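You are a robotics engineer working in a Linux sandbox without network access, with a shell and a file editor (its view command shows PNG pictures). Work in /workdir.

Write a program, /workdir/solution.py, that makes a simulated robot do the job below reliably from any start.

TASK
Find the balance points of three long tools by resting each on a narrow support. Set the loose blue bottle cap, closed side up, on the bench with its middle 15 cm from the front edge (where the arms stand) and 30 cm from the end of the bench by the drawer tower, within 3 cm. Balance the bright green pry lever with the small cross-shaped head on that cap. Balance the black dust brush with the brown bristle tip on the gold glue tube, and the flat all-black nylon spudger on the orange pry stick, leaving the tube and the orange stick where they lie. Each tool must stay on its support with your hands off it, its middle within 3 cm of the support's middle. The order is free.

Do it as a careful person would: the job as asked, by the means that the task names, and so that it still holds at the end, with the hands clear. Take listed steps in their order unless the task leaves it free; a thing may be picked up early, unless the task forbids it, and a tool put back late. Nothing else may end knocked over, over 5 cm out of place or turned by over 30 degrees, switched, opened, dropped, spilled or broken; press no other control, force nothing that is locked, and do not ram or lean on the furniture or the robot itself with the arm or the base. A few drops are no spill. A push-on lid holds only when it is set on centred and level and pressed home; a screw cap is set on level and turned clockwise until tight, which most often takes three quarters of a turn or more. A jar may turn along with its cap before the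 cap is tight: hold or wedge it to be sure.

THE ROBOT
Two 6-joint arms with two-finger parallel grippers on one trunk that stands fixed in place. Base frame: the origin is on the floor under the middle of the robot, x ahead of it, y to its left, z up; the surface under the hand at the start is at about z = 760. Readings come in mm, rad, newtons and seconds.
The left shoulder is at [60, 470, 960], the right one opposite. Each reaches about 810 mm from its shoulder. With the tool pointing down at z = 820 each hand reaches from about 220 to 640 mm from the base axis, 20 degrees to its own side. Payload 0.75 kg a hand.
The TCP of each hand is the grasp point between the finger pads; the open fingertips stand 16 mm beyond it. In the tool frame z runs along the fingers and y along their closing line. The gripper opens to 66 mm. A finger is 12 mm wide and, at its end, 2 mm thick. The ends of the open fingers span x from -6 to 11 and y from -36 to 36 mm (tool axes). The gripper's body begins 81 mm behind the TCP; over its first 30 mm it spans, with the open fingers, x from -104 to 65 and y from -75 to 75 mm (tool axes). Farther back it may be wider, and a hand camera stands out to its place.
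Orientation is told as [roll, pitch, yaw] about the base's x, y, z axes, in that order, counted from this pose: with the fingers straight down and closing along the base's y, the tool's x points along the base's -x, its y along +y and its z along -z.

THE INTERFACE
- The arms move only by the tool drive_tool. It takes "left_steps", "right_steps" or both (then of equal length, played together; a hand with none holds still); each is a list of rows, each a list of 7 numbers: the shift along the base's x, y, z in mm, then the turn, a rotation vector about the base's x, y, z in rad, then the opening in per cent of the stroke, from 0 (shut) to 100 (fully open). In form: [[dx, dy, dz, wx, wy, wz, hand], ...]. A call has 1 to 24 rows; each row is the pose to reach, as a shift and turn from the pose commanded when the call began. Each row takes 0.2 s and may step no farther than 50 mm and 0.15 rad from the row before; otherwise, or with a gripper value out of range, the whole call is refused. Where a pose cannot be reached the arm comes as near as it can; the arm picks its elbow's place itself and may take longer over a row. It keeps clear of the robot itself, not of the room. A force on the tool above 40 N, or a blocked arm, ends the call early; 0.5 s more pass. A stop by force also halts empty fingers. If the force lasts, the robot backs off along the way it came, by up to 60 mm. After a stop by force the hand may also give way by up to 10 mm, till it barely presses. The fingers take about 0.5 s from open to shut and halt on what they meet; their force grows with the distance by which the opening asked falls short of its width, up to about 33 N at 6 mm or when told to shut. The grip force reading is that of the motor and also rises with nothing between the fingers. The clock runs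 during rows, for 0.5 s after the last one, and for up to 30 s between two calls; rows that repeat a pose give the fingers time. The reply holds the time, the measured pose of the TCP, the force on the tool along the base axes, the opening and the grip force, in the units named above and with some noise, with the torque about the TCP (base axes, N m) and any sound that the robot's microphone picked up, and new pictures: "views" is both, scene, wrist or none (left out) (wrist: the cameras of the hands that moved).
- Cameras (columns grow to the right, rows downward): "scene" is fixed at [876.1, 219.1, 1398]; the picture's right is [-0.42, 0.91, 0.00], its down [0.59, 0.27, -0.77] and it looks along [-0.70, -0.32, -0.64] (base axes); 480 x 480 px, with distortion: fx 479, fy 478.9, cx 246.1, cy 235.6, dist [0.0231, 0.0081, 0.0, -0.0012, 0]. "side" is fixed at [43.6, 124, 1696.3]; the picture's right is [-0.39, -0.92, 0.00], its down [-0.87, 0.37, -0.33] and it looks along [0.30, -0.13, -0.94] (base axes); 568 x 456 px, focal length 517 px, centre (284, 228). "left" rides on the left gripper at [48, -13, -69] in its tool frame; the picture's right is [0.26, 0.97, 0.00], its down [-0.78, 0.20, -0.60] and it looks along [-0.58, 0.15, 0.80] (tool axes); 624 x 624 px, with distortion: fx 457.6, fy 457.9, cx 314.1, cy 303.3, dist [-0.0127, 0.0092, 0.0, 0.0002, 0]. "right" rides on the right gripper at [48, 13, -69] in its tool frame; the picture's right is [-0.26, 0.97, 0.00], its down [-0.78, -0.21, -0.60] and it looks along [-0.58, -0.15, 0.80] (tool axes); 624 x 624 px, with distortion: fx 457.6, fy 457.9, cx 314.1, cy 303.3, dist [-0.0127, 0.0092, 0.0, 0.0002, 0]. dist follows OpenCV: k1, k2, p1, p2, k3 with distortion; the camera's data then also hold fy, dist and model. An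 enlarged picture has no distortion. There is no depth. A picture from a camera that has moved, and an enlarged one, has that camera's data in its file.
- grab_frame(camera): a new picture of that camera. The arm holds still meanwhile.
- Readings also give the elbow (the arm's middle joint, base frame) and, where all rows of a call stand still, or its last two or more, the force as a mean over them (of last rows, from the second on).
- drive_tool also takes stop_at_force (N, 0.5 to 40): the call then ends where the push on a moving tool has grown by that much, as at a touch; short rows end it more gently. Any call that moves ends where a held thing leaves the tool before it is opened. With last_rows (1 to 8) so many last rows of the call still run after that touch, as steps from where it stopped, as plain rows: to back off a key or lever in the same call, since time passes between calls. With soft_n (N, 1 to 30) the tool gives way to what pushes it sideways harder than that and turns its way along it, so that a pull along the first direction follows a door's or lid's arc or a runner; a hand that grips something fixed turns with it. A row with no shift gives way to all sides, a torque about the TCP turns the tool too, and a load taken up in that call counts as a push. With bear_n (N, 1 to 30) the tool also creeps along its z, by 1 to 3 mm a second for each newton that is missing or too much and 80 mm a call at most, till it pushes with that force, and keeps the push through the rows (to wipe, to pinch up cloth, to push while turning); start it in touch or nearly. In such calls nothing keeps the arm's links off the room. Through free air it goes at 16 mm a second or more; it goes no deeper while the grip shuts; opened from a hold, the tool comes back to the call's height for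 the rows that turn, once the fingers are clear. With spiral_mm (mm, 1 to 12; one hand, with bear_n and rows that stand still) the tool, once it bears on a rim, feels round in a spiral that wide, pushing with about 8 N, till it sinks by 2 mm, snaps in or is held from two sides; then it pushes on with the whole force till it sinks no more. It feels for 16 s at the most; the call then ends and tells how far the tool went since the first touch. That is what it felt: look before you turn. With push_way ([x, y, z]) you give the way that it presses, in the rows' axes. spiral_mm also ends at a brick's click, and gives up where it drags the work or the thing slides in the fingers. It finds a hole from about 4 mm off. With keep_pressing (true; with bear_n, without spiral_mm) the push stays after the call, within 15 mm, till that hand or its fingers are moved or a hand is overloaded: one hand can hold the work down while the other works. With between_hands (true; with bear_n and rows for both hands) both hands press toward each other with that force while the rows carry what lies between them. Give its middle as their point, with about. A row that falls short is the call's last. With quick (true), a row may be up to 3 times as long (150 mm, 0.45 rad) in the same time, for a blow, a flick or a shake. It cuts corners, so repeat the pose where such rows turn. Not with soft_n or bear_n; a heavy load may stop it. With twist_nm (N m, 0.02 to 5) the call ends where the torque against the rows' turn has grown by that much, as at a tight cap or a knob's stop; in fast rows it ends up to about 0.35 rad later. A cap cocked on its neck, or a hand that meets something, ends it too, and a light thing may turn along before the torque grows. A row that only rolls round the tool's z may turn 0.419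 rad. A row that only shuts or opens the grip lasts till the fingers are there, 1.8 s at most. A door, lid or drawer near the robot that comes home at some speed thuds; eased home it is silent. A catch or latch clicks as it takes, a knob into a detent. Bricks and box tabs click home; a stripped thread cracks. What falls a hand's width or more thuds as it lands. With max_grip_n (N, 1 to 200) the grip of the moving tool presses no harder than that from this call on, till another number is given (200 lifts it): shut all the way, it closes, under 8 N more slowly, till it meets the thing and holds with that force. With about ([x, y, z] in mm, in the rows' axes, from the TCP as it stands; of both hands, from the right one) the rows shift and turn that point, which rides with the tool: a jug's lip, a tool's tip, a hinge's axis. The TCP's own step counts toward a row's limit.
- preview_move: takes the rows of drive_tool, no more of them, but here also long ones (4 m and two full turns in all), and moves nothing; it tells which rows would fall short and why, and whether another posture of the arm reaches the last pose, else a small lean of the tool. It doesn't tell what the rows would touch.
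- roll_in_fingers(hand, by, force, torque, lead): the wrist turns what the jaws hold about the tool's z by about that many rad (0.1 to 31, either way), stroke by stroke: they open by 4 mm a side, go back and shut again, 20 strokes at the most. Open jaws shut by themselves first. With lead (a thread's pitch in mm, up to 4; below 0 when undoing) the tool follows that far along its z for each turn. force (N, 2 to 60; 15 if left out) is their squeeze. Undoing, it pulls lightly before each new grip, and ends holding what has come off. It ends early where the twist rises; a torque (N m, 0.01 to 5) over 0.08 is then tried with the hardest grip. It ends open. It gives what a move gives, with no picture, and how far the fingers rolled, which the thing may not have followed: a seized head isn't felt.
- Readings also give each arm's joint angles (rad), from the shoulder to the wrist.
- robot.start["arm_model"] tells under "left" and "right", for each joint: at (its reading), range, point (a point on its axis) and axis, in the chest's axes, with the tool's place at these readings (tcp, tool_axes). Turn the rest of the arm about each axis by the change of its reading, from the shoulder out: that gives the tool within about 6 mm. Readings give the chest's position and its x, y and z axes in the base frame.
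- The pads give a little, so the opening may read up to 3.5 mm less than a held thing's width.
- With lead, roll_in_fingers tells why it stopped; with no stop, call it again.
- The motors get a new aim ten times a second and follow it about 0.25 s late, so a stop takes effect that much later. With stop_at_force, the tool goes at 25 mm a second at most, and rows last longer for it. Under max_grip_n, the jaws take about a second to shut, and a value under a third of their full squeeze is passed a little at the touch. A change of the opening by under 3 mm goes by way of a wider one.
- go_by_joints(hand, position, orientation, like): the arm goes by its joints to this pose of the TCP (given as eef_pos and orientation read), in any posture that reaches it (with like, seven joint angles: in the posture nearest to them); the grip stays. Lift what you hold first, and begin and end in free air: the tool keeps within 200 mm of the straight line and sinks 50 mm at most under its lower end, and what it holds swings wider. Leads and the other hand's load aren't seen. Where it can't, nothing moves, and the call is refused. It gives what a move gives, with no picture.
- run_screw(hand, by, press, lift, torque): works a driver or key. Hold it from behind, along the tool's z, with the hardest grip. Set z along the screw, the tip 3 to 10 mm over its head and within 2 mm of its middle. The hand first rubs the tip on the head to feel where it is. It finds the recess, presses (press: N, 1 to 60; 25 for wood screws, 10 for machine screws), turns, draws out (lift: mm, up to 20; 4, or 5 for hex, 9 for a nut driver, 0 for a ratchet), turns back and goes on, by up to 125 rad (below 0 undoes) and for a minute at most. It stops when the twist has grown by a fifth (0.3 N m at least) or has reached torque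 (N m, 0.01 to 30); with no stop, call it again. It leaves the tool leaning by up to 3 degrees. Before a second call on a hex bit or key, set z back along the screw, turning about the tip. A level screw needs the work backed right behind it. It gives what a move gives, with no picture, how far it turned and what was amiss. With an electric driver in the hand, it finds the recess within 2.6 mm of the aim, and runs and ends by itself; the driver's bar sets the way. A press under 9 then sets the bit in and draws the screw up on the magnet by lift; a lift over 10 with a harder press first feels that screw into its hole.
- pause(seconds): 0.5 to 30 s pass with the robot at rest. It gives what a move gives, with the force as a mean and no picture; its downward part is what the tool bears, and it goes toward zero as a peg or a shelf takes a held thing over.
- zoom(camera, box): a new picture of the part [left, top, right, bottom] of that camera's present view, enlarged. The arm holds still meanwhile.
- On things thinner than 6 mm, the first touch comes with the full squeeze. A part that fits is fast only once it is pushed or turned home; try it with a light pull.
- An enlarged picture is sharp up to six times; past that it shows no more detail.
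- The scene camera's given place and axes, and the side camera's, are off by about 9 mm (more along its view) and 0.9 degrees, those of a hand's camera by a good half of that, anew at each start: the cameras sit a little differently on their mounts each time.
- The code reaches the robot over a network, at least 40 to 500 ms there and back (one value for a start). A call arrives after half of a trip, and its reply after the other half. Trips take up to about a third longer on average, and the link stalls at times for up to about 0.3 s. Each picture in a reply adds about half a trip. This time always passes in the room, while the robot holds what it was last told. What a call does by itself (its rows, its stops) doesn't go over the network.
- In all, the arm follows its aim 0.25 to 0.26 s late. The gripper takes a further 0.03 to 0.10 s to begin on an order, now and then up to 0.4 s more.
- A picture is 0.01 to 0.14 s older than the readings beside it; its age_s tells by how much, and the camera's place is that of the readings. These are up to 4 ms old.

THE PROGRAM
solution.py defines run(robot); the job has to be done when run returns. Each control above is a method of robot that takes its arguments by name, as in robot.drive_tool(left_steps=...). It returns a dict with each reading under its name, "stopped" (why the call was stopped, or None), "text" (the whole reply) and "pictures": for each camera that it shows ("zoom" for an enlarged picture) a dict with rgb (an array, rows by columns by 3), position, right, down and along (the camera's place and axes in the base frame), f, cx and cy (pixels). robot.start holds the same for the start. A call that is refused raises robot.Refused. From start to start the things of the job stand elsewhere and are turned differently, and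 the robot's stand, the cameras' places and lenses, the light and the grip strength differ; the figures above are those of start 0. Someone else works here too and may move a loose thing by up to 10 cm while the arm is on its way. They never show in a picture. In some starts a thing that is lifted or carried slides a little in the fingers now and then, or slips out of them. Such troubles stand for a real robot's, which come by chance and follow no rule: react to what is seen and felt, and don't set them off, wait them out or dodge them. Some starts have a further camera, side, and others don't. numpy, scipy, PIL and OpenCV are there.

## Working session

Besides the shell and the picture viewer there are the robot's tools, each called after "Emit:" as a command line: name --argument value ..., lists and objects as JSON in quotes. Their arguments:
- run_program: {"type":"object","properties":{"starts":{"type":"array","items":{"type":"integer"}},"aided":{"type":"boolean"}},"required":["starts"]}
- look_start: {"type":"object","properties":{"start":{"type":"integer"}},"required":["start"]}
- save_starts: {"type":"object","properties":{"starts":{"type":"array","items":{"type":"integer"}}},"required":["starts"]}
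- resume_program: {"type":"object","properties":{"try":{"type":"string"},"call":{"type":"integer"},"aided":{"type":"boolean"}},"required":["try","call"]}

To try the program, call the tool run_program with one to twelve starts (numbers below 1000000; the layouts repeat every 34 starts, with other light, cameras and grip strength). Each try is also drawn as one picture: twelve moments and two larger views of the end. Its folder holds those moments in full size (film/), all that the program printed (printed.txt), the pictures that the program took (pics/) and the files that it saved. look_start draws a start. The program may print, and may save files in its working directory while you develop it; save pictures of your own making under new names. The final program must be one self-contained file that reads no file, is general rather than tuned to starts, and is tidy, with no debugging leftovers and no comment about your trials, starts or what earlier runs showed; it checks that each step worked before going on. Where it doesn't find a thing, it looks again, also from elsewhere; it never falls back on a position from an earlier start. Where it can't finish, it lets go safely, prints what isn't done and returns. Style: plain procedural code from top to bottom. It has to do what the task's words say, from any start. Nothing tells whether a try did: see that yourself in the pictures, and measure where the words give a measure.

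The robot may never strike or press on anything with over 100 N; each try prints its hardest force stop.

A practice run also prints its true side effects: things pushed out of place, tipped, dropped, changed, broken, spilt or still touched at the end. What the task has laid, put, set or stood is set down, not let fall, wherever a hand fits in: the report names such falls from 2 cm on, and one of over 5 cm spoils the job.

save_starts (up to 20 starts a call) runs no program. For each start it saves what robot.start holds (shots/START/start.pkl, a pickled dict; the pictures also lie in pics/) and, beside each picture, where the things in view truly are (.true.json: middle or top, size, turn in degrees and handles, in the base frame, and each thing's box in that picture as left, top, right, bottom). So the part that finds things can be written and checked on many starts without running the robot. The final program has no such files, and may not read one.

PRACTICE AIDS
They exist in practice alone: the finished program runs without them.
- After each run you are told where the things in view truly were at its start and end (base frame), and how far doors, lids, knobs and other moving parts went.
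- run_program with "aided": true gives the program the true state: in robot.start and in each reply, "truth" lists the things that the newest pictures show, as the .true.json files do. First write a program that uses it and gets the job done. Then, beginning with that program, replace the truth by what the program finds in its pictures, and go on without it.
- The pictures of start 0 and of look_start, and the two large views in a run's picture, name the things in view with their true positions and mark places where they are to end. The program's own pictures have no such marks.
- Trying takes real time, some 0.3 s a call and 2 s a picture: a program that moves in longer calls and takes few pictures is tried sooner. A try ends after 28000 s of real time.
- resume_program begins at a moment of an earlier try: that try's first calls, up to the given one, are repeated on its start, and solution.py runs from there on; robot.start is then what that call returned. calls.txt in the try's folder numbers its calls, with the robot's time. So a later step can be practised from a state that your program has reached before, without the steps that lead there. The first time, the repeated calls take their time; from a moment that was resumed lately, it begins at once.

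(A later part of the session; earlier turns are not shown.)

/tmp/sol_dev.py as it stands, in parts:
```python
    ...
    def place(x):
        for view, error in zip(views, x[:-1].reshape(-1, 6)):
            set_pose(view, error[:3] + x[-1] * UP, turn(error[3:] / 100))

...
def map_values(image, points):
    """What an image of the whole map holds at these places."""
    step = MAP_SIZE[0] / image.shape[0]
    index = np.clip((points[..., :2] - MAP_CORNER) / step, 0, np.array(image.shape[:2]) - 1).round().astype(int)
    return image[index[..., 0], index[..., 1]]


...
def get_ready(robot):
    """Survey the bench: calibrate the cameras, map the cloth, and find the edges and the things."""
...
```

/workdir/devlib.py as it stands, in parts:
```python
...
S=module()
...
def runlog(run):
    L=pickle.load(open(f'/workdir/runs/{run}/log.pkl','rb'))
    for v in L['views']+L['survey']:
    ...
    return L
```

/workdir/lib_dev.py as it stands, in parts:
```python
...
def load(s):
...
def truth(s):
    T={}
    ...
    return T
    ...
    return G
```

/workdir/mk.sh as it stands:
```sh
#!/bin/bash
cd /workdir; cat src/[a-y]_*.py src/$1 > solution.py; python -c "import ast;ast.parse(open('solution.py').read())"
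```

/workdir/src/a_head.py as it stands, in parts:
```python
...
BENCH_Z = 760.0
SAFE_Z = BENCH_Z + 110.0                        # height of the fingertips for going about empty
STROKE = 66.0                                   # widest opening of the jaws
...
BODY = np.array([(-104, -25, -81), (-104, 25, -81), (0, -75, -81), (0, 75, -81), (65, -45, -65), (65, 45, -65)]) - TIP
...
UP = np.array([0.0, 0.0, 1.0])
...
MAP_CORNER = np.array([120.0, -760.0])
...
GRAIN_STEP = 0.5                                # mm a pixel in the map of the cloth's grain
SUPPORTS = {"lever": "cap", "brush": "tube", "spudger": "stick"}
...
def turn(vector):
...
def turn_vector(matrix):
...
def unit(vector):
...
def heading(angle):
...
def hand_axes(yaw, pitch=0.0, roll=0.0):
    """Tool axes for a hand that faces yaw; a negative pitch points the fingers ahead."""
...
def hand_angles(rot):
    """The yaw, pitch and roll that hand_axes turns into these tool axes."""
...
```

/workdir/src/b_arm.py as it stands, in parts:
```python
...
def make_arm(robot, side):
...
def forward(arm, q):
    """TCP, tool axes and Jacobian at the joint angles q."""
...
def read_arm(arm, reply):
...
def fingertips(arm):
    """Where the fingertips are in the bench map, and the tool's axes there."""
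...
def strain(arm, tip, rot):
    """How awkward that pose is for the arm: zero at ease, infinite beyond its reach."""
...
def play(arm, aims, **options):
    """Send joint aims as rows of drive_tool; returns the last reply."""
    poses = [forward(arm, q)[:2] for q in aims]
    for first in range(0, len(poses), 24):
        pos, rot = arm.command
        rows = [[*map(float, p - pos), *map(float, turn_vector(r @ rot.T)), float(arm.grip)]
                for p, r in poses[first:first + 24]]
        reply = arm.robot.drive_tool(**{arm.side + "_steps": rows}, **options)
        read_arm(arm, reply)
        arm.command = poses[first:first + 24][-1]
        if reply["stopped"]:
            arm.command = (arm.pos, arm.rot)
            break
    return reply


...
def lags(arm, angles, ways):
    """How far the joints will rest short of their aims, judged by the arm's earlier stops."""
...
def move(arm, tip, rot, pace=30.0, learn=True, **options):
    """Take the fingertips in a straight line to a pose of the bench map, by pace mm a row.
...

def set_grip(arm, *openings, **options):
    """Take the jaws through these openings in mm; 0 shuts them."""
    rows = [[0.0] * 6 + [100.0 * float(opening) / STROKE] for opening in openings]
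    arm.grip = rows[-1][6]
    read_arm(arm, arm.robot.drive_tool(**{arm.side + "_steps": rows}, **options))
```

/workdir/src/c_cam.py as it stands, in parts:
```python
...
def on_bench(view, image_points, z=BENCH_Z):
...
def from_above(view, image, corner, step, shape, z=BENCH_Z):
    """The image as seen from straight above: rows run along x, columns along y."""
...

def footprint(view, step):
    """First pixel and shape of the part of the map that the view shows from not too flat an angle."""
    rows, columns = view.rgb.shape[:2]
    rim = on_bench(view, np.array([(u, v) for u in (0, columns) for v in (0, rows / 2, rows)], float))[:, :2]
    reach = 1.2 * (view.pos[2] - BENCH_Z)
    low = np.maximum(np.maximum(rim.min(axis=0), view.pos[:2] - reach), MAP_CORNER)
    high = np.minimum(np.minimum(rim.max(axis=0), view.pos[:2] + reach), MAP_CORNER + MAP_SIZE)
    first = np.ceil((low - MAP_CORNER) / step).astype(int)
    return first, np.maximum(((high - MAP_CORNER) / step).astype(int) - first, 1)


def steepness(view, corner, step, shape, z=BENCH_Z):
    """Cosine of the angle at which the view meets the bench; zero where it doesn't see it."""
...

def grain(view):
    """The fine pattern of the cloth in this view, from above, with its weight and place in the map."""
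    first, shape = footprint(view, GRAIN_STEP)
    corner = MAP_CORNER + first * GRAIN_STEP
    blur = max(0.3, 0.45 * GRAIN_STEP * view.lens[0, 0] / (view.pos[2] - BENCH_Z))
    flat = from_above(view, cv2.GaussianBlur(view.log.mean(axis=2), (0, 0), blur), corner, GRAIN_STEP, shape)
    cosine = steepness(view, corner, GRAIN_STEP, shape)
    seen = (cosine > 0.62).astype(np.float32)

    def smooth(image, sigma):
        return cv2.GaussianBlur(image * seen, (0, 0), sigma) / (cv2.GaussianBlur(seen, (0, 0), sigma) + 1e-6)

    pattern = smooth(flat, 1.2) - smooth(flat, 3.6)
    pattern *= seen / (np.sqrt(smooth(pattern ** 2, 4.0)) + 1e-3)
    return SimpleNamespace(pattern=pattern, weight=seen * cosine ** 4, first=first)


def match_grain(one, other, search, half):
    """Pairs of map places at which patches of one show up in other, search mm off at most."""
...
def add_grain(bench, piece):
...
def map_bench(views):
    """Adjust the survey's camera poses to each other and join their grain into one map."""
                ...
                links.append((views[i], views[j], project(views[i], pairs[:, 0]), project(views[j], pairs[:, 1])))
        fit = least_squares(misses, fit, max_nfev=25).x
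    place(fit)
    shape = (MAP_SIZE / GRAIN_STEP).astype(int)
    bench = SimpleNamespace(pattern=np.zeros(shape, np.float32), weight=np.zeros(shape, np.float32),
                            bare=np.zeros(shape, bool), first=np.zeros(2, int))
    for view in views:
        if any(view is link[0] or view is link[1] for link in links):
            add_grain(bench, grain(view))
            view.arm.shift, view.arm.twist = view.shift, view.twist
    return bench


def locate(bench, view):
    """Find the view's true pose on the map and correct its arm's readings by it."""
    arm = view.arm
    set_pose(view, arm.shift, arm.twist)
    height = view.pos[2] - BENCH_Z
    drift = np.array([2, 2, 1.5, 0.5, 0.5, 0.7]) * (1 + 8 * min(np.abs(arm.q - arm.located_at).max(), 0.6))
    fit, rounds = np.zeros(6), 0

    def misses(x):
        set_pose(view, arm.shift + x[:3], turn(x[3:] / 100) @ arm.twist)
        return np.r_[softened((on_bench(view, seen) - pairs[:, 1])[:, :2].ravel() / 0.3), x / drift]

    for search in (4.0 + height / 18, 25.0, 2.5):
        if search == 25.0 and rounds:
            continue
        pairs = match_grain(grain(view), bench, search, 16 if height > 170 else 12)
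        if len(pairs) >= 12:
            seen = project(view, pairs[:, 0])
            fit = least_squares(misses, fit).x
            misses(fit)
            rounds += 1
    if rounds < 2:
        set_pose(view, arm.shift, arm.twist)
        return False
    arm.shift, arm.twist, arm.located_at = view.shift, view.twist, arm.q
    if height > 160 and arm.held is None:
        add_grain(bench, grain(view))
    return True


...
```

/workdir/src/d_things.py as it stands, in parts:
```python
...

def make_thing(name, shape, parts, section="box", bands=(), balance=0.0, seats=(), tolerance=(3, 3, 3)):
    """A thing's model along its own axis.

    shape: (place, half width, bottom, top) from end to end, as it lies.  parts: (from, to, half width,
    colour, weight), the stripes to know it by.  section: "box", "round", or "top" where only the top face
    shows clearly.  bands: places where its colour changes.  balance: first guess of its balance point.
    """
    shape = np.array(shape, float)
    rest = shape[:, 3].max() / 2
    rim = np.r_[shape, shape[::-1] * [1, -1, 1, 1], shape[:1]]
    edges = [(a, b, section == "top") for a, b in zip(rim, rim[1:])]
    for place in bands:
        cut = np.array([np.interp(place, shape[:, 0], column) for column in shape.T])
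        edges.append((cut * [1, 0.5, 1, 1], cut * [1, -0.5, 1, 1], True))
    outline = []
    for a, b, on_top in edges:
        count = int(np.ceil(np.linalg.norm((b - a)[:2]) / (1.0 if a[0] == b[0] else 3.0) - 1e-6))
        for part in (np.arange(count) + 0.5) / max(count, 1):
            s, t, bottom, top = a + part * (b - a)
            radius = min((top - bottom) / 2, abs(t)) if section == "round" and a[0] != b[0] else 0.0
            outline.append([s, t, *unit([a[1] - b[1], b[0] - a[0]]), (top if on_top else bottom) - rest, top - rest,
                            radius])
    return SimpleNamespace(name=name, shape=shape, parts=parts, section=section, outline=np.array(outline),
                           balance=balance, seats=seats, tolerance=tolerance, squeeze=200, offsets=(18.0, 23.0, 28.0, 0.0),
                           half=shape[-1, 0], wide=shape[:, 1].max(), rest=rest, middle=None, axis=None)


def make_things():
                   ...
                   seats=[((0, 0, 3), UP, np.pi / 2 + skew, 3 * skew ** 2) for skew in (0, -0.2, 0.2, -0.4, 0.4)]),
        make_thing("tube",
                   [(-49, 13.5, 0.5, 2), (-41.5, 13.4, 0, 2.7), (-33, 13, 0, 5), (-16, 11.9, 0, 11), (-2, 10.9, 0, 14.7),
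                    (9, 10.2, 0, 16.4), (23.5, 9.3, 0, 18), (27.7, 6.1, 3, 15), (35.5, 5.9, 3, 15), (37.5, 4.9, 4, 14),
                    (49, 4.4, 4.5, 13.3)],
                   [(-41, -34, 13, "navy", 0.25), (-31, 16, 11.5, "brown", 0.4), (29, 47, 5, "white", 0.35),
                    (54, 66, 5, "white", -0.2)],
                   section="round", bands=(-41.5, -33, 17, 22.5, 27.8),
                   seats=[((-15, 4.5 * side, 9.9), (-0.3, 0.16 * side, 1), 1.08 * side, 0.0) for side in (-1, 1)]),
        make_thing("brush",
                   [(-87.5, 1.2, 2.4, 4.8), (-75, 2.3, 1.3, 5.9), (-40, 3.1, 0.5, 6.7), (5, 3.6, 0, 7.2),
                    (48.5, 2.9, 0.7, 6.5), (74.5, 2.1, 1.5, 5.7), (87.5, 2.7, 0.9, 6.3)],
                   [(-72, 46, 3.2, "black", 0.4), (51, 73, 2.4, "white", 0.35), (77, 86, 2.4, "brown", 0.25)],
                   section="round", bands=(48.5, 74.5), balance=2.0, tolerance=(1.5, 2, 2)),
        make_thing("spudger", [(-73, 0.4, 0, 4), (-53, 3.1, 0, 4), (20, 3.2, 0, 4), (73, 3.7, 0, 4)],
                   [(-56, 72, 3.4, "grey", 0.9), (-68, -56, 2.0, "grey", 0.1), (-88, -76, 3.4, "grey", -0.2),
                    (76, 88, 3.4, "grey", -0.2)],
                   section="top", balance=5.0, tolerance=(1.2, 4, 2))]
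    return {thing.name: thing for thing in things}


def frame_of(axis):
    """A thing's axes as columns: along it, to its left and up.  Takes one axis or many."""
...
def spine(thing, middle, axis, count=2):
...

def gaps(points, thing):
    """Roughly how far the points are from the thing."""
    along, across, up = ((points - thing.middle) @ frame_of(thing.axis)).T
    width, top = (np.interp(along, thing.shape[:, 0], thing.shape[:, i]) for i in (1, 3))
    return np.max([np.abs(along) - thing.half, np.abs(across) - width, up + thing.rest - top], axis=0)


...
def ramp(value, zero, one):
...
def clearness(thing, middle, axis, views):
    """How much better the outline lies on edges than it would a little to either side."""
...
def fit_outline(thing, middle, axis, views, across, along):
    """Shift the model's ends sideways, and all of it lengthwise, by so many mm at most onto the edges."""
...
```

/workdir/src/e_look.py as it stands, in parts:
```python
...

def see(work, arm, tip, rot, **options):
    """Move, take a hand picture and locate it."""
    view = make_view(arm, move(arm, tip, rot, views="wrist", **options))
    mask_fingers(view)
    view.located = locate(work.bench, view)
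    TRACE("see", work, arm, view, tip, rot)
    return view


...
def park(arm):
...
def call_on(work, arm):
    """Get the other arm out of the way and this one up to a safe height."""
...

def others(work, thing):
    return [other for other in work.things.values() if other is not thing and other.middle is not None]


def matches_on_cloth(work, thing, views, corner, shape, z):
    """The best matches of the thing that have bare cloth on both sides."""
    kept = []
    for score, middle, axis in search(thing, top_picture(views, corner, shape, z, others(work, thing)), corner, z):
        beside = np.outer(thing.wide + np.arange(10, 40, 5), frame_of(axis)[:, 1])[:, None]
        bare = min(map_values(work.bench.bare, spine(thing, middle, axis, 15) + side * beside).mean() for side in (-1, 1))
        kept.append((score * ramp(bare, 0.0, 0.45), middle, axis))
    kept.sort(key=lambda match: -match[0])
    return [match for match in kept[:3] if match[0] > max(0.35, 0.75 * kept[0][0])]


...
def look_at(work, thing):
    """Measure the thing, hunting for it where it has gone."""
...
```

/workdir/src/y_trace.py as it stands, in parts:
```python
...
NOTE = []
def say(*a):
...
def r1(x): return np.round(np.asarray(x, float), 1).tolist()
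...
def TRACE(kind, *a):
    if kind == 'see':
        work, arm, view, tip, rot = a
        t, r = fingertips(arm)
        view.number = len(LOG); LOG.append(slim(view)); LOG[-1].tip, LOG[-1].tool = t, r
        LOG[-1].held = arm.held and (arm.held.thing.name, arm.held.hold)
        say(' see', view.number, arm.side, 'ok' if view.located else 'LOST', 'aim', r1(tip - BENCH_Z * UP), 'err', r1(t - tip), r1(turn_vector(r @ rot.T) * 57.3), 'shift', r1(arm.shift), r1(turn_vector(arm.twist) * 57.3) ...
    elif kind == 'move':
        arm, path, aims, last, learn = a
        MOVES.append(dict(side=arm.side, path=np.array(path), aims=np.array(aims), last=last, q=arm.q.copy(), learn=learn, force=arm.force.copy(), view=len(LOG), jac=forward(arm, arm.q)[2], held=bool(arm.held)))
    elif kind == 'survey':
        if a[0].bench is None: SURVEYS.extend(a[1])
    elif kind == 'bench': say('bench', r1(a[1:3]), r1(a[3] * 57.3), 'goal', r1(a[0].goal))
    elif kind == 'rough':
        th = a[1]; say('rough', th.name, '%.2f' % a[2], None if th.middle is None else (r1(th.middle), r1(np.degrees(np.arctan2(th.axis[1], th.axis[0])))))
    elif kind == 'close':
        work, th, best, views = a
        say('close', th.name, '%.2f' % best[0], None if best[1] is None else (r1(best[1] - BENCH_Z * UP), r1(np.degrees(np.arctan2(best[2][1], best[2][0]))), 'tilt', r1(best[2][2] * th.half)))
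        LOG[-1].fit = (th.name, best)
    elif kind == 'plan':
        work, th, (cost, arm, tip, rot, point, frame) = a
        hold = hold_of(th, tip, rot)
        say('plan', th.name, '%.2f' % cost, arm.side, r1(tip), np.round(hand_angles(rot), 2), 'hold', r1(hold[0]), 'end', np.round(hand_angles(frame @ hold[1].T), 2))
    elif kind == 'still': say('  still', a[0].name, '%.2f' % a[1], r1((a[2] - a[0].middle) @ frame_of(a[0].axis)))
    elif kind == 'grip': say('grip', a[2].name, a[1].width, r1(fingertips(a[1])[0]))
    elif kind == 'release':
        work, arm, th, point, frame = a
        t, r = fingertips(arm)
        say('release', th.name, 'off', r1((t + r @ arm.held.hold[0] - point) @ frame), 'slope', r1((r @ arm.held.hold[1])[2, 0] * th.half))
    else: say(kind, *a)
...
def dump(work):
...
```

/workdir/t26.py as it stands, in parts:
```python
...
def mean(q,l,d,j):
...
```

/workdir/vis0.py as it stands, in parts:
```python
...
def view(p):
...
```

View /workdir/v/show.png

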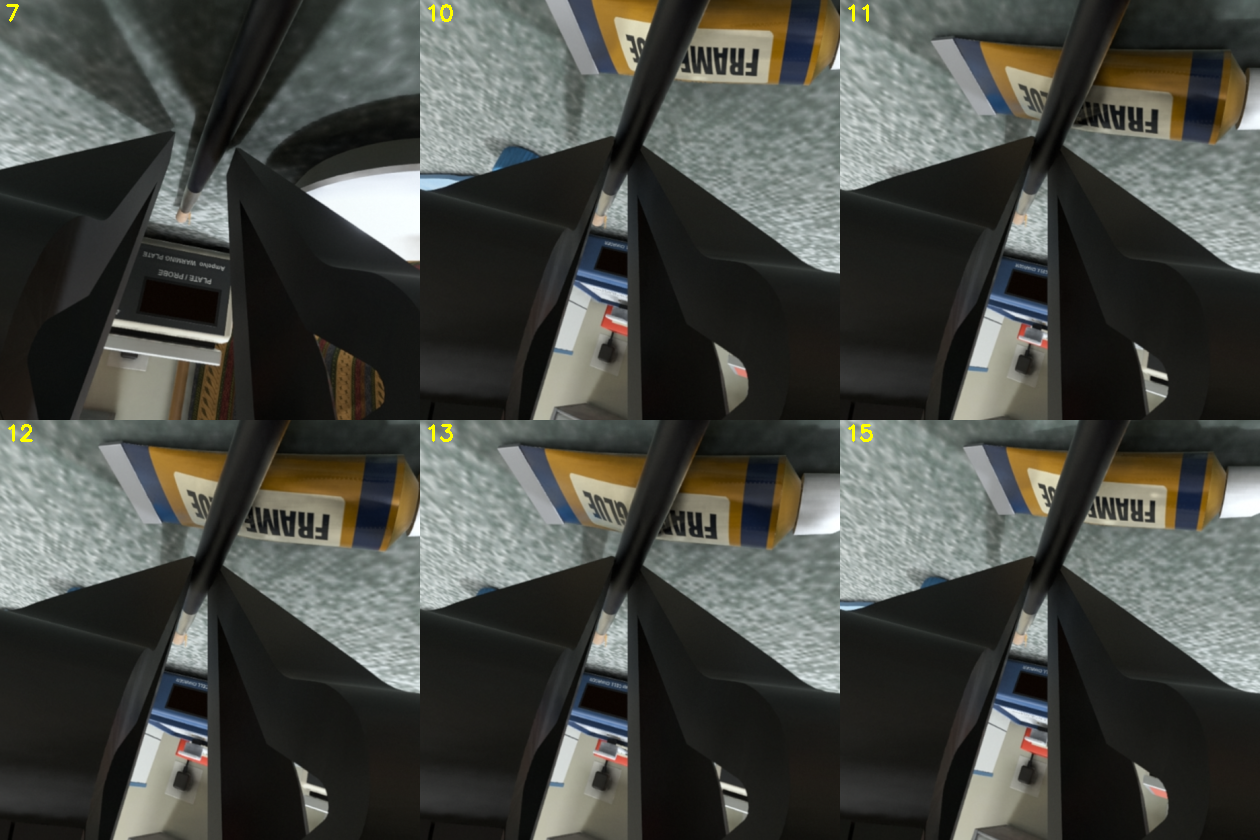

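```bash
cd /workdir && python - <<'EOF'
import re
p='src/c_cam.py'; s=open(p).read()
s=s.replace('''def footprint(view, step):
    """First pixel and shape of the part of the map that the view shows from not too flat an angle."""
    rows, columns = view.rgb.shape[:2]
    rim = on_bench(view, np.array([(u, v) for u in (0, columns) for v in (0, rows / 2, rows)], float))[:, :2]
    reach = 1.2 * (view.pos[2] - BENCH_Z)
''','''def footprint(view, step, flattest):
    """First pixel and shape of the part of the map that the view shows from no flatter an angle than that."""
    rows, columns = view.rgb.shape[:2]
    rim = on_bench(view, np.array([(u, v) for u in (0, columns) for v in (0, rows / 2, rows)], float))[:, :2]
    reach = 0.95 * np.tan(np.arccos(flattest)) * (view.pos[2] - BENCH_Z)
''')
s=s.replace('''def grain(view):
    """The fine pattern of the cloth in this view, from above, with its weight and place in the map."""
    first, shape = footprint(view, GRAIN_STEP)
    corner = MAP_CORNER + first * GRAIN_STEP
    blur = max(0.3, 0.45 * GRAIN_STEP * view.lens[0, 0] / (view.pos[2] - BENCH_Z))
    flat = from_above(view, cv2.GaussianBlur(view.log.mean(axis=2), (0, 0), blur), corner, GRAIN_STEP, shape)
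    cosine = steepness(view, corner, GRAIN_STEP, shape)
    seen = (cosine > 0.62).astype(np.float32)
''','''def grain(view, boxes=()):
    """The fine pattern of the cloth in this view, from above, with its weight and place in the map.

    What is hidden by the boxes, each given by its corners, is left out.
    """
    height = view.pos[2] - BENCH_Z
    flattest = np.clip(np.sqrt(max(height, 0) / 450), 0.35, 0.62)
    first, shape = footprint(view, GRAIN_STEP, flattest)
    corner = MAP_CORNER + first * GRAIN_STEP
    blur = np.clip(0.45 * GRAIN_STEP * view.lens[0, 0] / height, 0.3, 1.0)
    flat = from_above(view, cv2.GaussianBlur(view.log.mean(axis=2), (0, 0), blur), corner, GRAIN_STEP, shape)
    cosine = steepness(view, corner, GRAIN_STEP, shape)
    seen = (cosine > flattest).astype(np.float32)
    for box in boxes:
        shadow = view.pos + (box - view.pos) * height / np.maximum(view.pos[2] - box[:, 2:], 10.0)
        cv2.fillConvexPoly(seen, cv2.convexHull(((shadow[:, :2] - corner)[:, ::-1] / GRAIN_STEP).astype(np.int32)), 0)
''')
s=s.replace('def locate(bench, view):','def locate(bench, view, boxes):')
s=s.replace('pairs = match_grain(grain(view), bench, search','pairs = match_grain(grain(view, boxes), bench, search')
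s=s.replace('''        add_grain(bench, grain(view))
    return True''','''        add_grain(bench, grain(view, boxes))
    return True''')
open(p,'w').write(s)
p='src/d_things.py'; s=open(p).read()
s=s.replace('''def gaps(points, thing):''','''def box_of(thing):
    corners = np.array(list(product((-1, 1), repeat=3))) * [thing.half, thing.wide, thing.rest]
    return thing.middle + corners @ frame_of(thing.axis).T


def gaps(points, thing):''')
open(p,'w').write(s)
EOF
cat > t28.py <<'EOF'
import sys,types
from devlib import *
run=sys.argv[1]; a,b=int(sys.argv[2]),int(sys.argv[3])
L=runlog(run)
for v in L['survey']: v.arm.shift=np.zeros(3); v.arm.twist=np.eye(3)
t=time.time(); bench=S.map_bench(L['survey']); print('map',time.time()-t)
tube=L['things']['tube']
V=L['views']
if run=='016_start31': tube.middle=np.array([445,-40.5,769.]); tube.axis=S.heading(np.radians(89.5))
prior={}
orig=S.match_grain; cnt=[]
def mg(*a):
    p=orig(*a); cnt.append(len(p)); return p
S.match_grain=mg
for v in V[:b]:
    old=(v.shift.copy(),v.twist.copy())
    sh,tw=prior.get(v.side,old)
    v.arm.shift,v.arm.twist=sh,tw; v.arm.q=np.zeros(6); v.arm.located_at=np.full(6,0.05); v.arm.held=v.held
    cnt.clear(); t=time.time()
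    ok=S.locate(bench,v,[S.box_of(tube)])
    prior[v.side]=(v.arm.shift,v.arm.twist)
    if v.number>=a: print(v.number,v.side,ok,cnt,'h %.0f'%(v.pos[2]-760),'new',v.shift,S.turn_vector(v.twist)*57.3,'old',old[0],'%.2fs'%(time.time()-t))
EOF
python t28.py 016_start31 0 34
```

```text
map 6.618595123291016
0 right True [260, 261] h 190 new [-0.16 -0.62 -1.17] [ 0.1  -1.02  1.69] old [-0.18 -0.62 -1.19] 0.18s
1 right True [273, 273] h 198 new [ 0.23 -0.64 -0.69] [ 0.24 -1.01  1.7 ] old [ 0.27 -0.66 -0.64] 0.19s
2 left True [167, 175] h 237 new [ 0.34 -0.79  0.19] [-0.14 -0.66  0.23] old [ 0.33 -0.81  0.18] 0.20s
3 left True [241, 249] h 240 new [ 0.52 -1.73 -0.1 ] [-0.16 -0.63  0.27] old [ 0.54 -1.73 -0.07] 0.22s
4 left True [188, 194] h 98 new [ 0.15 -2.42 -0.62] [-0.38 -0.52 -0.5 ] old [ 0.27 -2.14 -0.8 ] 0.11s
5 left True [138, 152] h 63 new [ 0.22 -2.74 -0.66] [-0.42 -0.58 -0.63] old [ 0.24 -2.84 -0.6 ] 0.10s
6 left True [140, 164] h 54 new [-0.1  -2.59 -0.64] [-0.17 -0.39 -0.37] old [-0.28 -2.65 -0.27] 0.10s
7 left True [159, 171] h 53 new [-0.15 -2.52 -0.45] [-0.14 -0.64 -0.46] old [-0.2  -2.56 -0.44] 0.11s
8 left True [160, 169] h 53 new [-0.07 -2.76 -0.59] [-0.16 -0.59 -0.4 ] old [-0.2  -2.8  -0.49] 0.11s
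9 left True [137, 143] h 79 new [-0.05 -2.84 -0.34] [-0.35 -0.59 -0.55] old [-0.08 -2.95 -0.24] 0.11s
10 left True [162, 167] h 83 new [-0.63 -0.34 -1.48] [-0.27 -0.49 -0.38] old [-0.83 -0.28 -1.78] 0.11s
11 left True [29, 33] h 66 new [ 0.49 -0.9  -1.08] [-0.42 -0.28 -0.69] old [-0.83 -0.28 -1.78] 0.07s
12 left True [72, 82] h 69 new [ 0.11 -0.53 -1.24] [-0.6  -0.26 -0.65] old [-2.72 -5.43 -5.91] 0.08s
13 left True [44, 62] h 68 new [ 0.48 -0.68 -0.99] [-0.73 -0.17 -0.84] old [  6.9   -6.06 -15.28] 0.08s
14 left True [117, 127] h 83 new [-0.09 -0.92 -0.95] [-0.47 -0.44 -0.45] old [  8.37  -6.13 -17.01] 0.10s
15 left True [123, 134] h 83 new [-0.35 -0.9  -1.04] [-0.45 -0.47 -0.36] old [  8.08  -5.99 -16.85] 0.10s
16 left True [114, 117] h 83 new [-0.21 -0.5  -1.56] [-0.49 -0.4  -0.5 ] old [  8.48  -5.57 -17.65] 0.10s
17 right True [270, 271] h 201 new [ 0.06 -1.23 -0.58] [ 0.08 -1.05  1.67] old [ 0.04 -1.25 -0.56] 0.20s
18 right True [260, 258] h 201 new [ 0.45 -0.6  -1.06] [ 0.13 -1.03  1.65] old [ 0.46 -0.63 -1.03] 0.21s
19 right True [247, 284] h 201 new [ 0.22  1.02 -1.3 ] [-0.23 -0.97  1.86] old [ 0.21  1.05 -1.29] 0.19s
20 right True [233, 239] h 202 new [ 0.03  0.56 -1.24] [-0.21 -0.97  1.8 ] old [-0.    0.6  -1.24] 0.19s
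21 right True [112, 126] h 117 new [ 1.85  1.48 -1.78] [ 0.01 -0.25  2.13] old [ 1.94  1.34 -1.73] 0.13s
22 right True [76, 76] h 84 new [ 1.94  0.99 -2.1 ] [-0.11 -0.05  1.98] old [ 1.94  0.96 -2.17] 0.10s
23 right True [52, 59] h 73 new [ 1.95  1.01 -1.64] [-0.21  0.17  1.85] old [ 2.12  0.9  -2.02] 0.09s
24 right True [58, 63] h 73 new [ 2.18  0.83 -1.97] [-0.25  0.34  1.74] old [ 2.25  0.8  -2.13] 0.09s
25 right True [59, 62] h 73 new [ 2.11  0.83 -1.76] [-0.36  0.43  1.69] old [ 2.14  0.83 -1.9 ] 0.09s
26 right True [68, 83] h 99 new [ 2.17  1.35 -2.24] [-0.19  0.35  1.96] old [ 1.97  1.35 -2.12] 0.13s
27 right True [184, 201] h 100 new [ 0.77 -3.18 -1.74] [-0.44 -0.03  2.09] old [ 0.88 -3.26 -1.76] 0.11s
28 right True [138, 139] h 92 new [ 0.92 -3.42 -1.85] [-0.27 -0.03  2.1 ] old [ 1.08 -3.35 -2.04] 0.09s
29 right True [104, 104] h 87 new [ 0.86 -3.9  -1.76] [-0.3   0.15  2.09] old [ 1.06 -3.74 -2.08] 0.08s
30 right True [85, 85] h 83 new [ 0.9  -3.78 -1.83] [-0.4   0.24  2.2 ] old [ 0.82 -3.76 -1.85] 0.08s
31 right True [84, 88] h 83 new [ 0.89 -3.72 -1.93] [-0.43  0.17  2.17] old [ 0.79 -3.71 -1.9 ] 0.08s
32 right True [89, 86] h 83 new [ 1.05 -3.62 -1.68] [-0.44  0.2   2.13] old [ 0.94 -3.59 -1.66] 0.08s
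33 right True [264, 289] h 204 new [-0.31 -0.21 -1.13] [ 0.1  -0.31  1.98] old [-0.34 -0.24 -1.14] 0.20s
```

```bash
cd /workdir && cat > t29.py <<'EOF'
from lib_dev import *
import numpy as np
rows=[]
for s in range(34):
    T=truth(s)
    g=lambda n:(np.array(T[n]['centre'][:2]).astype(int).tolist(),int(T[n]['yaw']),T[n]['tilt']) if n in T else None
    tube=np.array(T['glue tube']['centre'][:2])
    rel=lambda n:(np.array(T[n]['centre'][:2])-tube).astype(int).tolist() if n in T else None
    print(s,'tube',g('glue tube')[0],'captilt',T['bottle cap']['tilt'],'stick',rel('pry stick'),int(T['pry stick']['yaw']),'brush',rel('dust brush'),'spud',rel('nylon spudger'),'lever',rel('pry lever'))
EOF
python t29.py
```

```text
0 tube [391, -43] captilt 0 stick [9, 244] -155 brush [-105, 150] spud [-106, 181] lever [15, -309]
1 tube [391, -93] captilt 0 stick [-79, 349] 81 brush [40, 77] spud [-83, 225] lever [31, -232]
2 tube [441, -43] captilt 0 stick [-55, 392] -26 brush [-86, 85] spud [-62, 115] lever [-78, -296]
3 tube [441, -43] captilt 0 stick [17, 372] 149 brush [80, 92] spud [-6, 240] lever [-53, -218]
4 tube [391, -93] captilt 0 stick [90, 351] -10 brush [53, 109] spud [-114, 166] lever [-126, -288]
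5 tube [441, -93] captilt 0 stick [33, 232] 35 brush [35, 91] spud [-34, 311] lever [-34, -261]
6 tube [441, -43] captilt 0 stick [-141, 250] 122 brush [-15, 112] spud [-80, 151] lever [-35, -262]
7 tube [391, -93] captilt 0 stick [-148, 308] 108 brush [-38, 219] spud [-126, 198] lever [3, -173]
8 tube [441, 57] captilt 0 stick [-89, 240] 176 brush [21, 71] spud [-63, 134] lever [-147, -230]
9 tube [441, -43] captilt 0 stick [49, 321] -71 brush [-67, 89] spud [-48, 148] lever [-76, -229]
10 tube [391, -93] captilt 0 stick [42, 247] -40 brush [-57, 148] spud [-96, 235] lever [45, -200]
11 tube [391, -93] captilt 0 stick [7, 390] 103 brush [-52, 200] spud [-28, 161] lever [-144, -240]
12 tube [391, -93] captilt 0 stick [-120, 304] -126 brush [-67, 94] spud [-42, 130] lever [-59, -240]
13 tube [391, -93] captilt 0 stick [55, 277] -143 brush [-35, 171] spud [-110, 305] lever [44, -160]
14 tube [441, -93] captilt 0 stick [-60, 375] -156 brush [36, 77] spud [-83, 291] lever [30, -162]
15 tube [441, -43] captilt 0 stick [-18, 218] -78 brush [-42, 89] spud [-102, 153] lever [-55, -319]
16 tube [441, -43] captilt 0 stick [32, 245] -37 brush [-99, 83] spud [-85, 170] lever [-40, -255]
17 tube [391, -93] captilt 0 stick [-138, 218] 65 brush [-54, 129] spud [-47, 307] lever [-98, -183]
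18 tube [441, -43] captilt 0 stick [-38, 248] -167 brush [-19, 132] spud [-125, 68] lever [24, -254]
19 tube [391, -93] captilt 0 stick [-128, 355] -4 brush [106, 68] spud [-110, 155] lever [-41, -275]
20 tube [441, -43] captilt 0 stick [-24, 229] 51 brush [-118, 25] spud [-20, 108] lever [50, -234]
21 tube [391, -93] captilt 0 stick [-91, 354] -84 brush [22, 84] spud [-125, 183] lever [-64, -209]
22 tube [391, -93] captilt 0 stick [14, 376] 98 brush [-104, 91] spud [-113, 290] lever [-99, -226]
23 tube [391, -93] captilt 0 stick [-99, 165] 11 brush [-78, 103] spud [-83, 312] lever [-37, -158]
24 tube [441, -43] captilt 0 stick [-113, 341] -147 brush [-116, 137] spud [-111, 238] lever [-77, -236]
25 tube [441, -43] captilt 0 stick [-34, 301] -114 brush [-116, -15] spud [-33, 168] lever [-16, -227]
26 tube [391, -93] captilt 0 stick [76, 306] 142 brush [-104, 170] spud [-79, 218] lever [-141, -275]
27 tube [391, -93] captilt 0 stick [-100, 272] 78 brush [85, 88] spud [-71, 309] lever [-51, -202]
28 tube [441, -43] captilt 0 stick [-110, 219] -61 brush [-77, 69] spud [-62, 138] lever [42, -271]
29 tube [391, -93] captilt 0 stick [-14, 343] -28 brush [-86, 125] spud [-122, 147] lever [-15, -226]
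30 tube [441, -143] captilt 0 stick [-43, 326] 110 brush [-116, 137] spud [-19, 195] lever [-2, -302]
31 tube [441, -43] captilt 0 stick [50, 250] 175 brush [98, 103] spud [-71, 153] lever [-1, -251]
32 tube [441, -43] captilt 0 stick [-94, 302] -40 brush [-53, 85] spud [-25, 196] lever [36, -274]
33 tube [441, -93] captilt 0 stick [27, 293] 31 brush [73, 83] spud [-116, 135] lever [-70, -195]
```

```bash
cd /workdir && python - <<'EOF'
p='src/d_things.py'; s=open(p).read()
s=s.replace('''def make_thing(name, shape, parts, section="box", bands=(), balance=0.0, seats=(), tolerance=(3, 3, 3)):''',
'''def make_thing(name, shape, parts, section="box", bands=(), seats=(), balance=0.0, tolerance=(3, 3, 3), squeeze=12.0):''')
s=s.replace('''    shows clearly.  bands: places where its colour changes.  balance: first guess of its balance point.
''','''    shows clearly.  bands: places where its colour changes.  seats: (spot, normal, yaw, cost), the ways for a
    tool to lie level on it.  balance: first guess of its balance point.  tolerance: how closely it has to
    be set down.  squeeze: the grip for it, in newtons.
''')
s=s.replace('''balance=balance, seats=seats, tolerance=tolerance, squeeze=200, offsets=(18.0, 23.0, 28.0, 0.0),''',
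'''seats=seats, balance=balance, tolerance=tolerance, squeeze=squeeze, offsets=(18.0, 23.0, 28.0, -23.0, 0.0), press=0.3,''')
s=s.replace('''seats=[((-15, 4.5 * side, 9.9), (-0.3, 0.16 * side, 1), 1.08 * side, 0.0) for side in (-1, 1)]),''',
'''seats=[((-17, 2.8 * side, 9.6), (-0.29, 0.15 * side, 1), 1.09 * side, 0.0) for side in (-1, 1)]),''')
s=s.replace('''balance=2.0, tolerance=(1.5, 2, 2)),''','''balance=2.0, tolerance=(1.2, 2, 2), squeeze=6.0),''')
open(p,'w').write(s)

p='src/b_arm.py'; s=open(p).read()
s=s.replace('''        if reply["stopped"]:
            arm.command = (arm.pos, arm.rot)
            break
''','''        if reply["stopped"]:
            arm.command = forward(arm, arm.q + lags(arm, arm.q[None], np.zeros((1, 6)))[0])[:2]
            arm.stops = arm.stops[:0]
            break
''')
s=s.replace('''def set_grip(arm, *openings, **options):
    """Take the jaws through these openings in mm; 0 shuts them."""
    rows = [[0.0] * 6 + [100.0 * float(opening) / STROKE] for opening in openings]
    arm.grip = rows[-1][6]
    read_arm(arm, arm.robot.drive_tool(**{arm.side + "_steps": rows}, **options))''','''def set_grip(arm, opening, **options):
    """Open the jaws to so many mm; 0 shuts them."""
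    arm.grip = 100.0 * min(float(opening) / STROKE, 1.0)
    read_arm(arm, arm.robot.drive_tool(**{arm.side + "_steps": [[0.0] * 6 + [arm.grip]] * 2}, **options))''')
open(p,'w').write(s)

p='src/e_look.py'; s=open(p).read()
s=s.replace('''    view.located = locate(work.bench, view)
''','''    follow_load(arm)
    view.located = locate(work.bench, view, [box_of(thing) for thing in others(work, None)])
    follow_load(arm)
''')
s=s.replace('''def see(work, arm, tip, rot, **options):''','''def others(work, thing):
    return [other for other in work.things.values() if other is not thing and other.middle is not None]


def follow_load(arm):
    """Keep the held thing's place in step with the hand."""
    if arm.held:
        (tip, rot), (point, axes), thing = fingertips(arm), arm.held.hold, arm.held.thing
        thing.axis = rot @ axes[:, 0]
        thing.middle = tip + rot @ point - thing.balance * thing.axis


def see(work, arm, tip, rot, **options):''')
s=s.replace('''def others(work, thing):
    return [other for other in work.things.values() if other is not thing and other.middle is not None]


def matches_on_cloth''','''def matches_on_cloth''')
open(p,'w').write(s)
EOF
cat > src/f_handle.py <<'EOF'


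# ---------------------------------------------------------------- handling

def opening_for(thing):
    return 54.0 if thing.name == "cap" else 19.0


def crowding(points, things):
    """A cost for the points coming near any of these things."""
    return sum(2 * ramp(gaps(points, thing).min(), 5.0, -1.0) for thing in things)


def hand_cost(work, arm, thing, tip, rot):
    """A cost for having the hand there: for the arm's reach, the fingers' room and the gripper's room."""
    cost = strain(arm, tip, rot)
    if cost < np.inf:
        fingers = np.array([(x, side * (opening_for(thing) / 2 + 2 + 0.45 * up), -up)
                            for x in (-6, 0, 6) for side in (-1, 1) for up in (0, 8, 16)])
        body = tip + BODY @ rot.T
        cost += crowding(tip + fingers @ rot.T, others(work, thing))
        cost += 0.6 * ramp(map_values(work.room, body).min(), 30.0, 0.0) + 3 * ramp(body[:, 2].min() - BENCH_Z, 35, 20)
    return cost


def grasps(work, thing):
    """Ways to take hold of the thing, cheapest first, as (cost, arm, fingertips, tool axes)."""
    if thing.name == "cap":
        ways = [(heading(yaw), 0.0) for yaw in np.arange(-1.2, 1.3, 0.3)]
    else:
        ways = [(way * thing.axis, offset) for way in (1, -1) for offset in thing.offsets]
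    found = []
    for arm, (ahead, offset), pitch, roll in product(work.arms, ways, (0.15, 0, -0.15, -0.3, -0.42, -0.55), (0, -0.1, 0.1)):
        frame = frame_of(ahead)
        rot = frame @ hand_axes(0.0, pitch, roll)
        above_foot = 5 * abs(np.sin(pitch)) + 8 * abs(roll) + (3.0 if thing.name == "cap" else 0.0)
        tip = thing.middle + thing.balance * thing.axis + offset * ahead + (above_foot - thing.rest) * frame[:, 2]
        tip[2] = max(tip[2], BENCH_Z + above_foot)
        cost = 2 * abs(pitch) + 80 * roll ** 2 + (offset / 80) ** 2 + 0.05 * hand_angles(rot)[0] ** 2
        found.append((cost + hand_cost(work, arm, thing, tip, rot), arm, tip, rot))
    return sorted(found, key=lambda grasp: grasp[0])


def resting_places(work, thing):
    """Ways to set the thing down, cheapest first, as (cost, its balance point, its axes).

    The brush has six flats.  It is rolled from having two of them upright to having one on the seat.
    """
    support = work.things.get(SUPPORTS.get(thing.name))
    if support is None:
        return [(0.0, work.goal + thing.rest * UP, turn([0, 0, yaw])) for yaw in np.arange(-np.pi, np.pi, np.pi / 12)]
    around = [other for other in others(work, thing) if other is not support]
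    axes, places = frame_of(support.axis), []
    for (spot, normal, yaw, cost), way in product(support.seats, (1, -1)):
        ahead, normal = way * axes @ heading(yaw), axes @ unit(normal)
        normal = unit(normal - (normal @ ahead) * ahead)
        point = support.middle + axes @ spot - support.rest * UP + thing.rest * normal
        underside = spine(thing, point - thing.balance * ahead - thing.rest * UP, ahead, 40)
        cost += crowding(underside, around) + ramp(map_values(work.room, underside).min(), 12, 0)
        frame = np.c_[ahead, np.cross(normal, ahead), normal]
        if thing.name == "brush":
            frame = turn(0.46 * unit(np.cross(normal, UP) @ ahead * ahead)) @ frame
        places.append((cost, point, frame))
    return sorted(places, key=lambda place: place[0])


def hold_of(thing, tip, rot):
    """The thing's balance point and axes in the tool frame, once the jaws have centred and squared it."""
    point = rot.T @ (thing.middle + thing.balance * thing.axis - tip) * [1, 0, 1]
    ahead = unit(np.cross(rot[:, 1], UP)) if thing.name == "cap" else thing.axis
    ahead = unit(rot.T @ ahead * [1, 0, 1])
    left = np.array([0.0, -np.sign(ahead[0]), 0.0])
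    return point, np.c_[ahead, left, np.cross(ahead, left)]


def hand_for(hold, point, frame):
    """Fingertips and tool axes that put the held thing's balance point and axes there."""
    rot = frame @ hold[1].T
    return point - rot @ hold[0], rot


def plan(work, thing, places):
    """The best grasp together with the best of these places for it."""
    best = (np.inf,)
    for grasp_cost, arm, tip, rot in grasps(work, thing):
        hold = hold_of(thing, tip, rot)
        for place_cost, point, frame in places:
            cost = grasp_cost + place_cost
            if cost >= best[0]:
                break
            end_tip, end_rot = hand_for(hold, point, frame)
            cost += 0.05 * (hand_angles(end_rot) - hand_angles(rot))[0] ** 2 + hand_cost(work, arm, thing, end_tip, end_rot)
            if cost < best[0]:
                best = (cost, arm, tip, rot, point, frame)
    if best[0] == np.inf:
        raise RuntimeError("no arm can take the %s to its place" % thing.name)
    TRACE("plan", work, thing, best)
    return best[1:]


def is_still_there(thing, view):
    middle, axis = fit_outline(thing, thing.middle, thing.axis, [view], 3.0, 3.0 if thing.name == "cap" else 0.0)
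    clear = clearness(thing, middle, axis, [view])
    TRACE("still", thing, clear, middle, axis)
    return clear > 0.15


def pick_up(work, arm, thing, tip, rot):
    call_on(work, arm)
    arm.grip = 100.0 * opening_for(thing) / STROKE
    move(arm, np.r_[tip[:2], SAFE_Z], rot)
    for height, pace in ((45.0, 20.0), (20.0 if thing.name == "cap" else 11.0, 10.0)):
        if not is_still_there(thing, see(work, arm, tip + height * UP, rot, pace=pace)):
            raise RuntimeError("the %s isn't where it was" % thing.name)
    if abs((fingertips(arm)[0] - tip) @ rot[:, 1]) > 1.5:
        move(arm, tip + height * UP, rot)
    see(work, arm, tip - 0.5 * UP, rot, pace=3.0, learn=False)
    for _ in range(2):
        if fingertips(arm)[0][2] > tip[2] + 1.0:
            see(work, arm, tip - 1.0 * UP, rot, pace=2.0, learn=False)
    set_grip(arm, 0.0, max_grip_n=thing.squeeze)
    TRACE("grip", work, arm, thing)
    width = 2 * np.interp(0.0, thing.shape[:, 0], thing.shape[:, 1])
    if not width - 4.0 < arm.width < width + 3.0:
        raise RuntimeError("the jaws missed the %s" % thing.name)
    arm.held = SimpleNamespace(thing=thing, hold=hold_of(thing, *fingertips(arm)), taken_at=fingertips(arm))


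def carry_height(work, thing, start, end):
    """How high the thing's underside has to go to pass over whatever lies near its way."""
    way = np.linspace(start, end, 30) * [1, 1, 0]
    tops = [spine(other, other.middle, other.axis)[:, 2].max() + other.rest for other in others(work, thing)
            if gaps(way, other).min() < thing.half + 35]
    if map_values(work.room, way).min() < thing.half + 10:
        tops.append(BENCH_Z + 15)
    return max(tops + [BENCH_Z + 4, start[2] - thing.rest, end[2] - thing.rest]) + 11.0


def let_go(arm):
    """Open the jaws little by little, so that nothing starts to roll, and draw the fingers back."""
    arm.held, width = None, arm.width
    for step in STEPS:
        set_grip(arm, width + step)
    tip, rot = fingertips(arm)
    move(arm, tip + 30 * unit(UP - (UP @ rot[:, 1]) * rot[:, 1]), rot, pace=8.0, learn=False)


def set_down(work, arm, point, frame):
    """Carry the held thing to its resting spot, lower it there by sight and let go."""
    thing, hold = arm.held.thing, arm.held.hold
    support = work.things.get(SUPPORTS.get(thing.name))
    start = thing.middle + thing.balance * thing.axis
    height = carry_height(work, thing, start, point) + thing.rest
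    tip, rot = fingertips(arm)
    see(work, arm, tip + (height - start[2]) * UP, rot, pace=6.0, learn=False)
    if thing.name == "brush" and arm.width > 6.85:
        frame = turn(np.pi / 6 * unit(np.cross(frame[:, 2], UP) @ frame[:, 0] * frame[:, 0])) @ frame
    view = see(work, arm, *hand_for(hold, np.r_[point[:2], height], frame), pace=15.0)
    if support is not None and not is_still_there(support, view):
        raise RuntimeError("the %s isn't where it was" % support.name)
    for _ in range(4):
        tip, rot = hand_for(hold, point + 4.0 * UP, frame)
        see(work, arm, tip, rot, pace=5.0)
        if np.all(np.abs((fingertips(arm)[0] - tip) @ frame_of(frame[:, 0])) < thing.tolerance):
            break
    for _ in range(3):
        tip, rot = hand_for(hold, point - thing.press * UP, frame)
        see(work, arm, tip, rot, pace=1.5, learn=False)
        if fingertips(arm)[0][2] < tip[2] + 0.7:
            break
    TRACE("release", work, arm, thing, point, frame)
    let_go(arm)


STEPS = (3.3, 6.6, 9.9, 13.2)
EOF
cat > src/z_brush.py <<'EOF'


VARIANTS = [dict(offset=23, press=0.5, steps=(1.3, 4.6, 7.9, 13)), dict(offset=23, press=0.5, steps=(3.3, 6.6, 9.9, 13.2)),
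            dict(offset=16, press=0.5, steps=(1.3, 4.6, 7.9, 13)), dict(offset=23, press=1.3, steps=(3.3, 6.6, 9.9, 13.2)),
            dict(offset=16, press=0.5, steps=(3.3, 6.6, 9.9, 13.2)), dict(offset=23, press=1.3, steps=(1.3, 4.6, 7.9, 13))]

def run(robot):
    import traceback
    global STEPS
    work = None
    last = [None]
    seq = []
    class Spy:
        start = robot.start
        def drive_tool(self, **k):
            side = 'left' if 'left_steps' in k else 'right'
            grip_only = not np.any(np.array(k[side + '_steps'])[:, :6])
            r = robot.drive_tool(**k)
            if r['stopped']: say('STOPPED', r['text'][:600])
            for t in r.get('truth') or []:
                if t['name'] == 'dust brush' and work:
                    line = '%d,%d,%d r%d f%d' % (*t['centre'], t['tilt'], t['foot_top_z'][0] - 760)
                    if grip_only: seq.append(('' if seq and seq[-1].endswith(last[0]) else last[0]) + ' >w%.1f ' % r[side + '_grip_width'] + (line if line != last[0] or 1 else ''))
                    last[0] = line
            return r
    try:
        work = get_ready(Spy())
        thing, tube = work.things['brush'], work.things['tube']
        look_at(work, tube); look_at(work, thing)
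        first = int(abs(robot.start['left_eef_pos'][0]) * 10) % len(VARIANTS)
        for k in range(6):
            V = VARIANTS[(first + k) % len(VARIANTS)]
            thing.press, STEPS = V['press'], V['steps']
            seq.clear()
            try:
                places = resting_places(work, thing)
                side = 1 if (k + first // 2) % 3 else -1
                places = [p for p in places if side * (p[1] - tube.middle) @ frame_of(tube.axis)[:, 1] > 0]
                thing.offsets = (V['offset'] * side,)
                say('TRIAL', V, 'side', side)
                arm, tip, rot, point, frame = plan(work, thing, places)
                pick_up(work, arm, thing, tip, rot)
                set_down(work, arm, point, frame)
                look_at(work, thing)
                old = tube.middle
                tube.middle, tube.axis = fit_outline(tube, tube.middle, tube.axis, work.last_views, 4, 5)
                f = frame_of(tube.axis)
                a = thing.axis @ f
                say('SEQ', ' '.join(seq), '| end', last[0])
                say('RESULT', 'OK ' if abs(a[2]) < 0.06 and thing.middle[2] > 768 else 'BAD', 'bp', r1((thing.middle + thing.balance * thing.axis - tube.middle) @ f + [0, 0, 9]), 'az', r1(np.degrees(np.arctan2(a[1], a[0]))), 'pitch', r1(np.degrees(a[2])), 'tube moved', r1(np.linalg.norm(tube.middle - old)))
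            except RuntimeError as e:
                say('TROUBLE', e)
                for arm in work.arms:
                    if fingertips(arm)[0][2] < 830: let_go(arm)
                look_at(work, tube); look_at(work, thing)
        for arm in work.arms: park(arm)
    except Exception:
        traceback.print_exc()
    dump(work)
EOF
python - <<'EOF'
p='/workdir/src/y_trace.py'; s=open(p).read()
s=s.replace("""r1((t + r @ arm.held.hold[0] - point) @ frame), 'slope', r1((r @ arm.held.hold[1])[2, 0] * th.half))""","""r1((t + r @ arm.held.hold[0] - point) @ frame_of(frame[:, 0])), 'slope', r1((r @ arm.held.hold[1])[2, 0] * th.half), 'hand', np.round(hand_angles(r), 2))""")
open(p,'w').write(s)
EOF
./mk.sh z_brush.py && cat > t30.py <<'EOF'
from devlib import *
import types
L=runlog('016_start23')
rb=types.SimpleNamespace(start=load(23))
work=types.SimpleNamespace(arms=[S.make_arm(rb,'left'),S.make_arm(rb,'right')],things=S.make_things(),room=L['room'],goal=np.array([360,-200,760.]))
for n,t in work.things.items(): t.middle,t.axis=L['things'][n].middle,L['things'][n].axis
b=work.things['brush']; b.middle=np.array([313,10,763.6]); b.axis=S.heading(0)
for p in S.resting_places(work,b): print(p[0],p[1],p[2][:,0],p[2][:,2])
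for n in ('brush','spudger','cap','lever'):
    t=time.time(); S.plan(work,work.things[n],S.resting_places(work,work.things[n])); print(S.NOTE[-1],time.time()-t)
EOF
python t30.py; rm -f trace.txt
```

```text
0.0 [ 407.02 -102.98  773.02] [ 0.9   0.44 -0.  ] [-0.06  0.13  0.99]
0.0 [ 407.02 -102.98  773.02] [-0.9  -0.44  0.  ] [-0.06  0.13  0.99]
0.0 [ 400.39 -102.83  773.02] [-0.88  0.48 -0.  ] [0.07 0.13 0.99]
0.0 [ 400.39 -102.83  773.02] [ 0.88 -0.48  0.  ] [0.07 0.13 0.99]
plan brush 0.13 right [343.0, 10.0, 760.0] [-0.  0.  0.] hold [28.0, 0.0, -3.6] end [ 0.46 -0.   -0.14] 0.1384875774383545
plan spudger 0.05 left [341.1, 221.6, 760.0] [-0.01  0.    0.  ] hold [18.0, 0.0, -2.0] end [0.18 0.   0.  ] 0.09966588020324707
plan cap 0.09 right [475.2, -213.1, 763.0] [0.3 0.  0. ] hold [0.0, 0.0, -5.0] end [0.26 0.   0.  ] 0.12221693992614746
plan lever 0.09 right [329.9, -253.1, 760.0] [-0.  0.  0.] hold [-23.0, 0.0, -2.5] end [0.23 0.   0.  ] 0.12766599655151367
```

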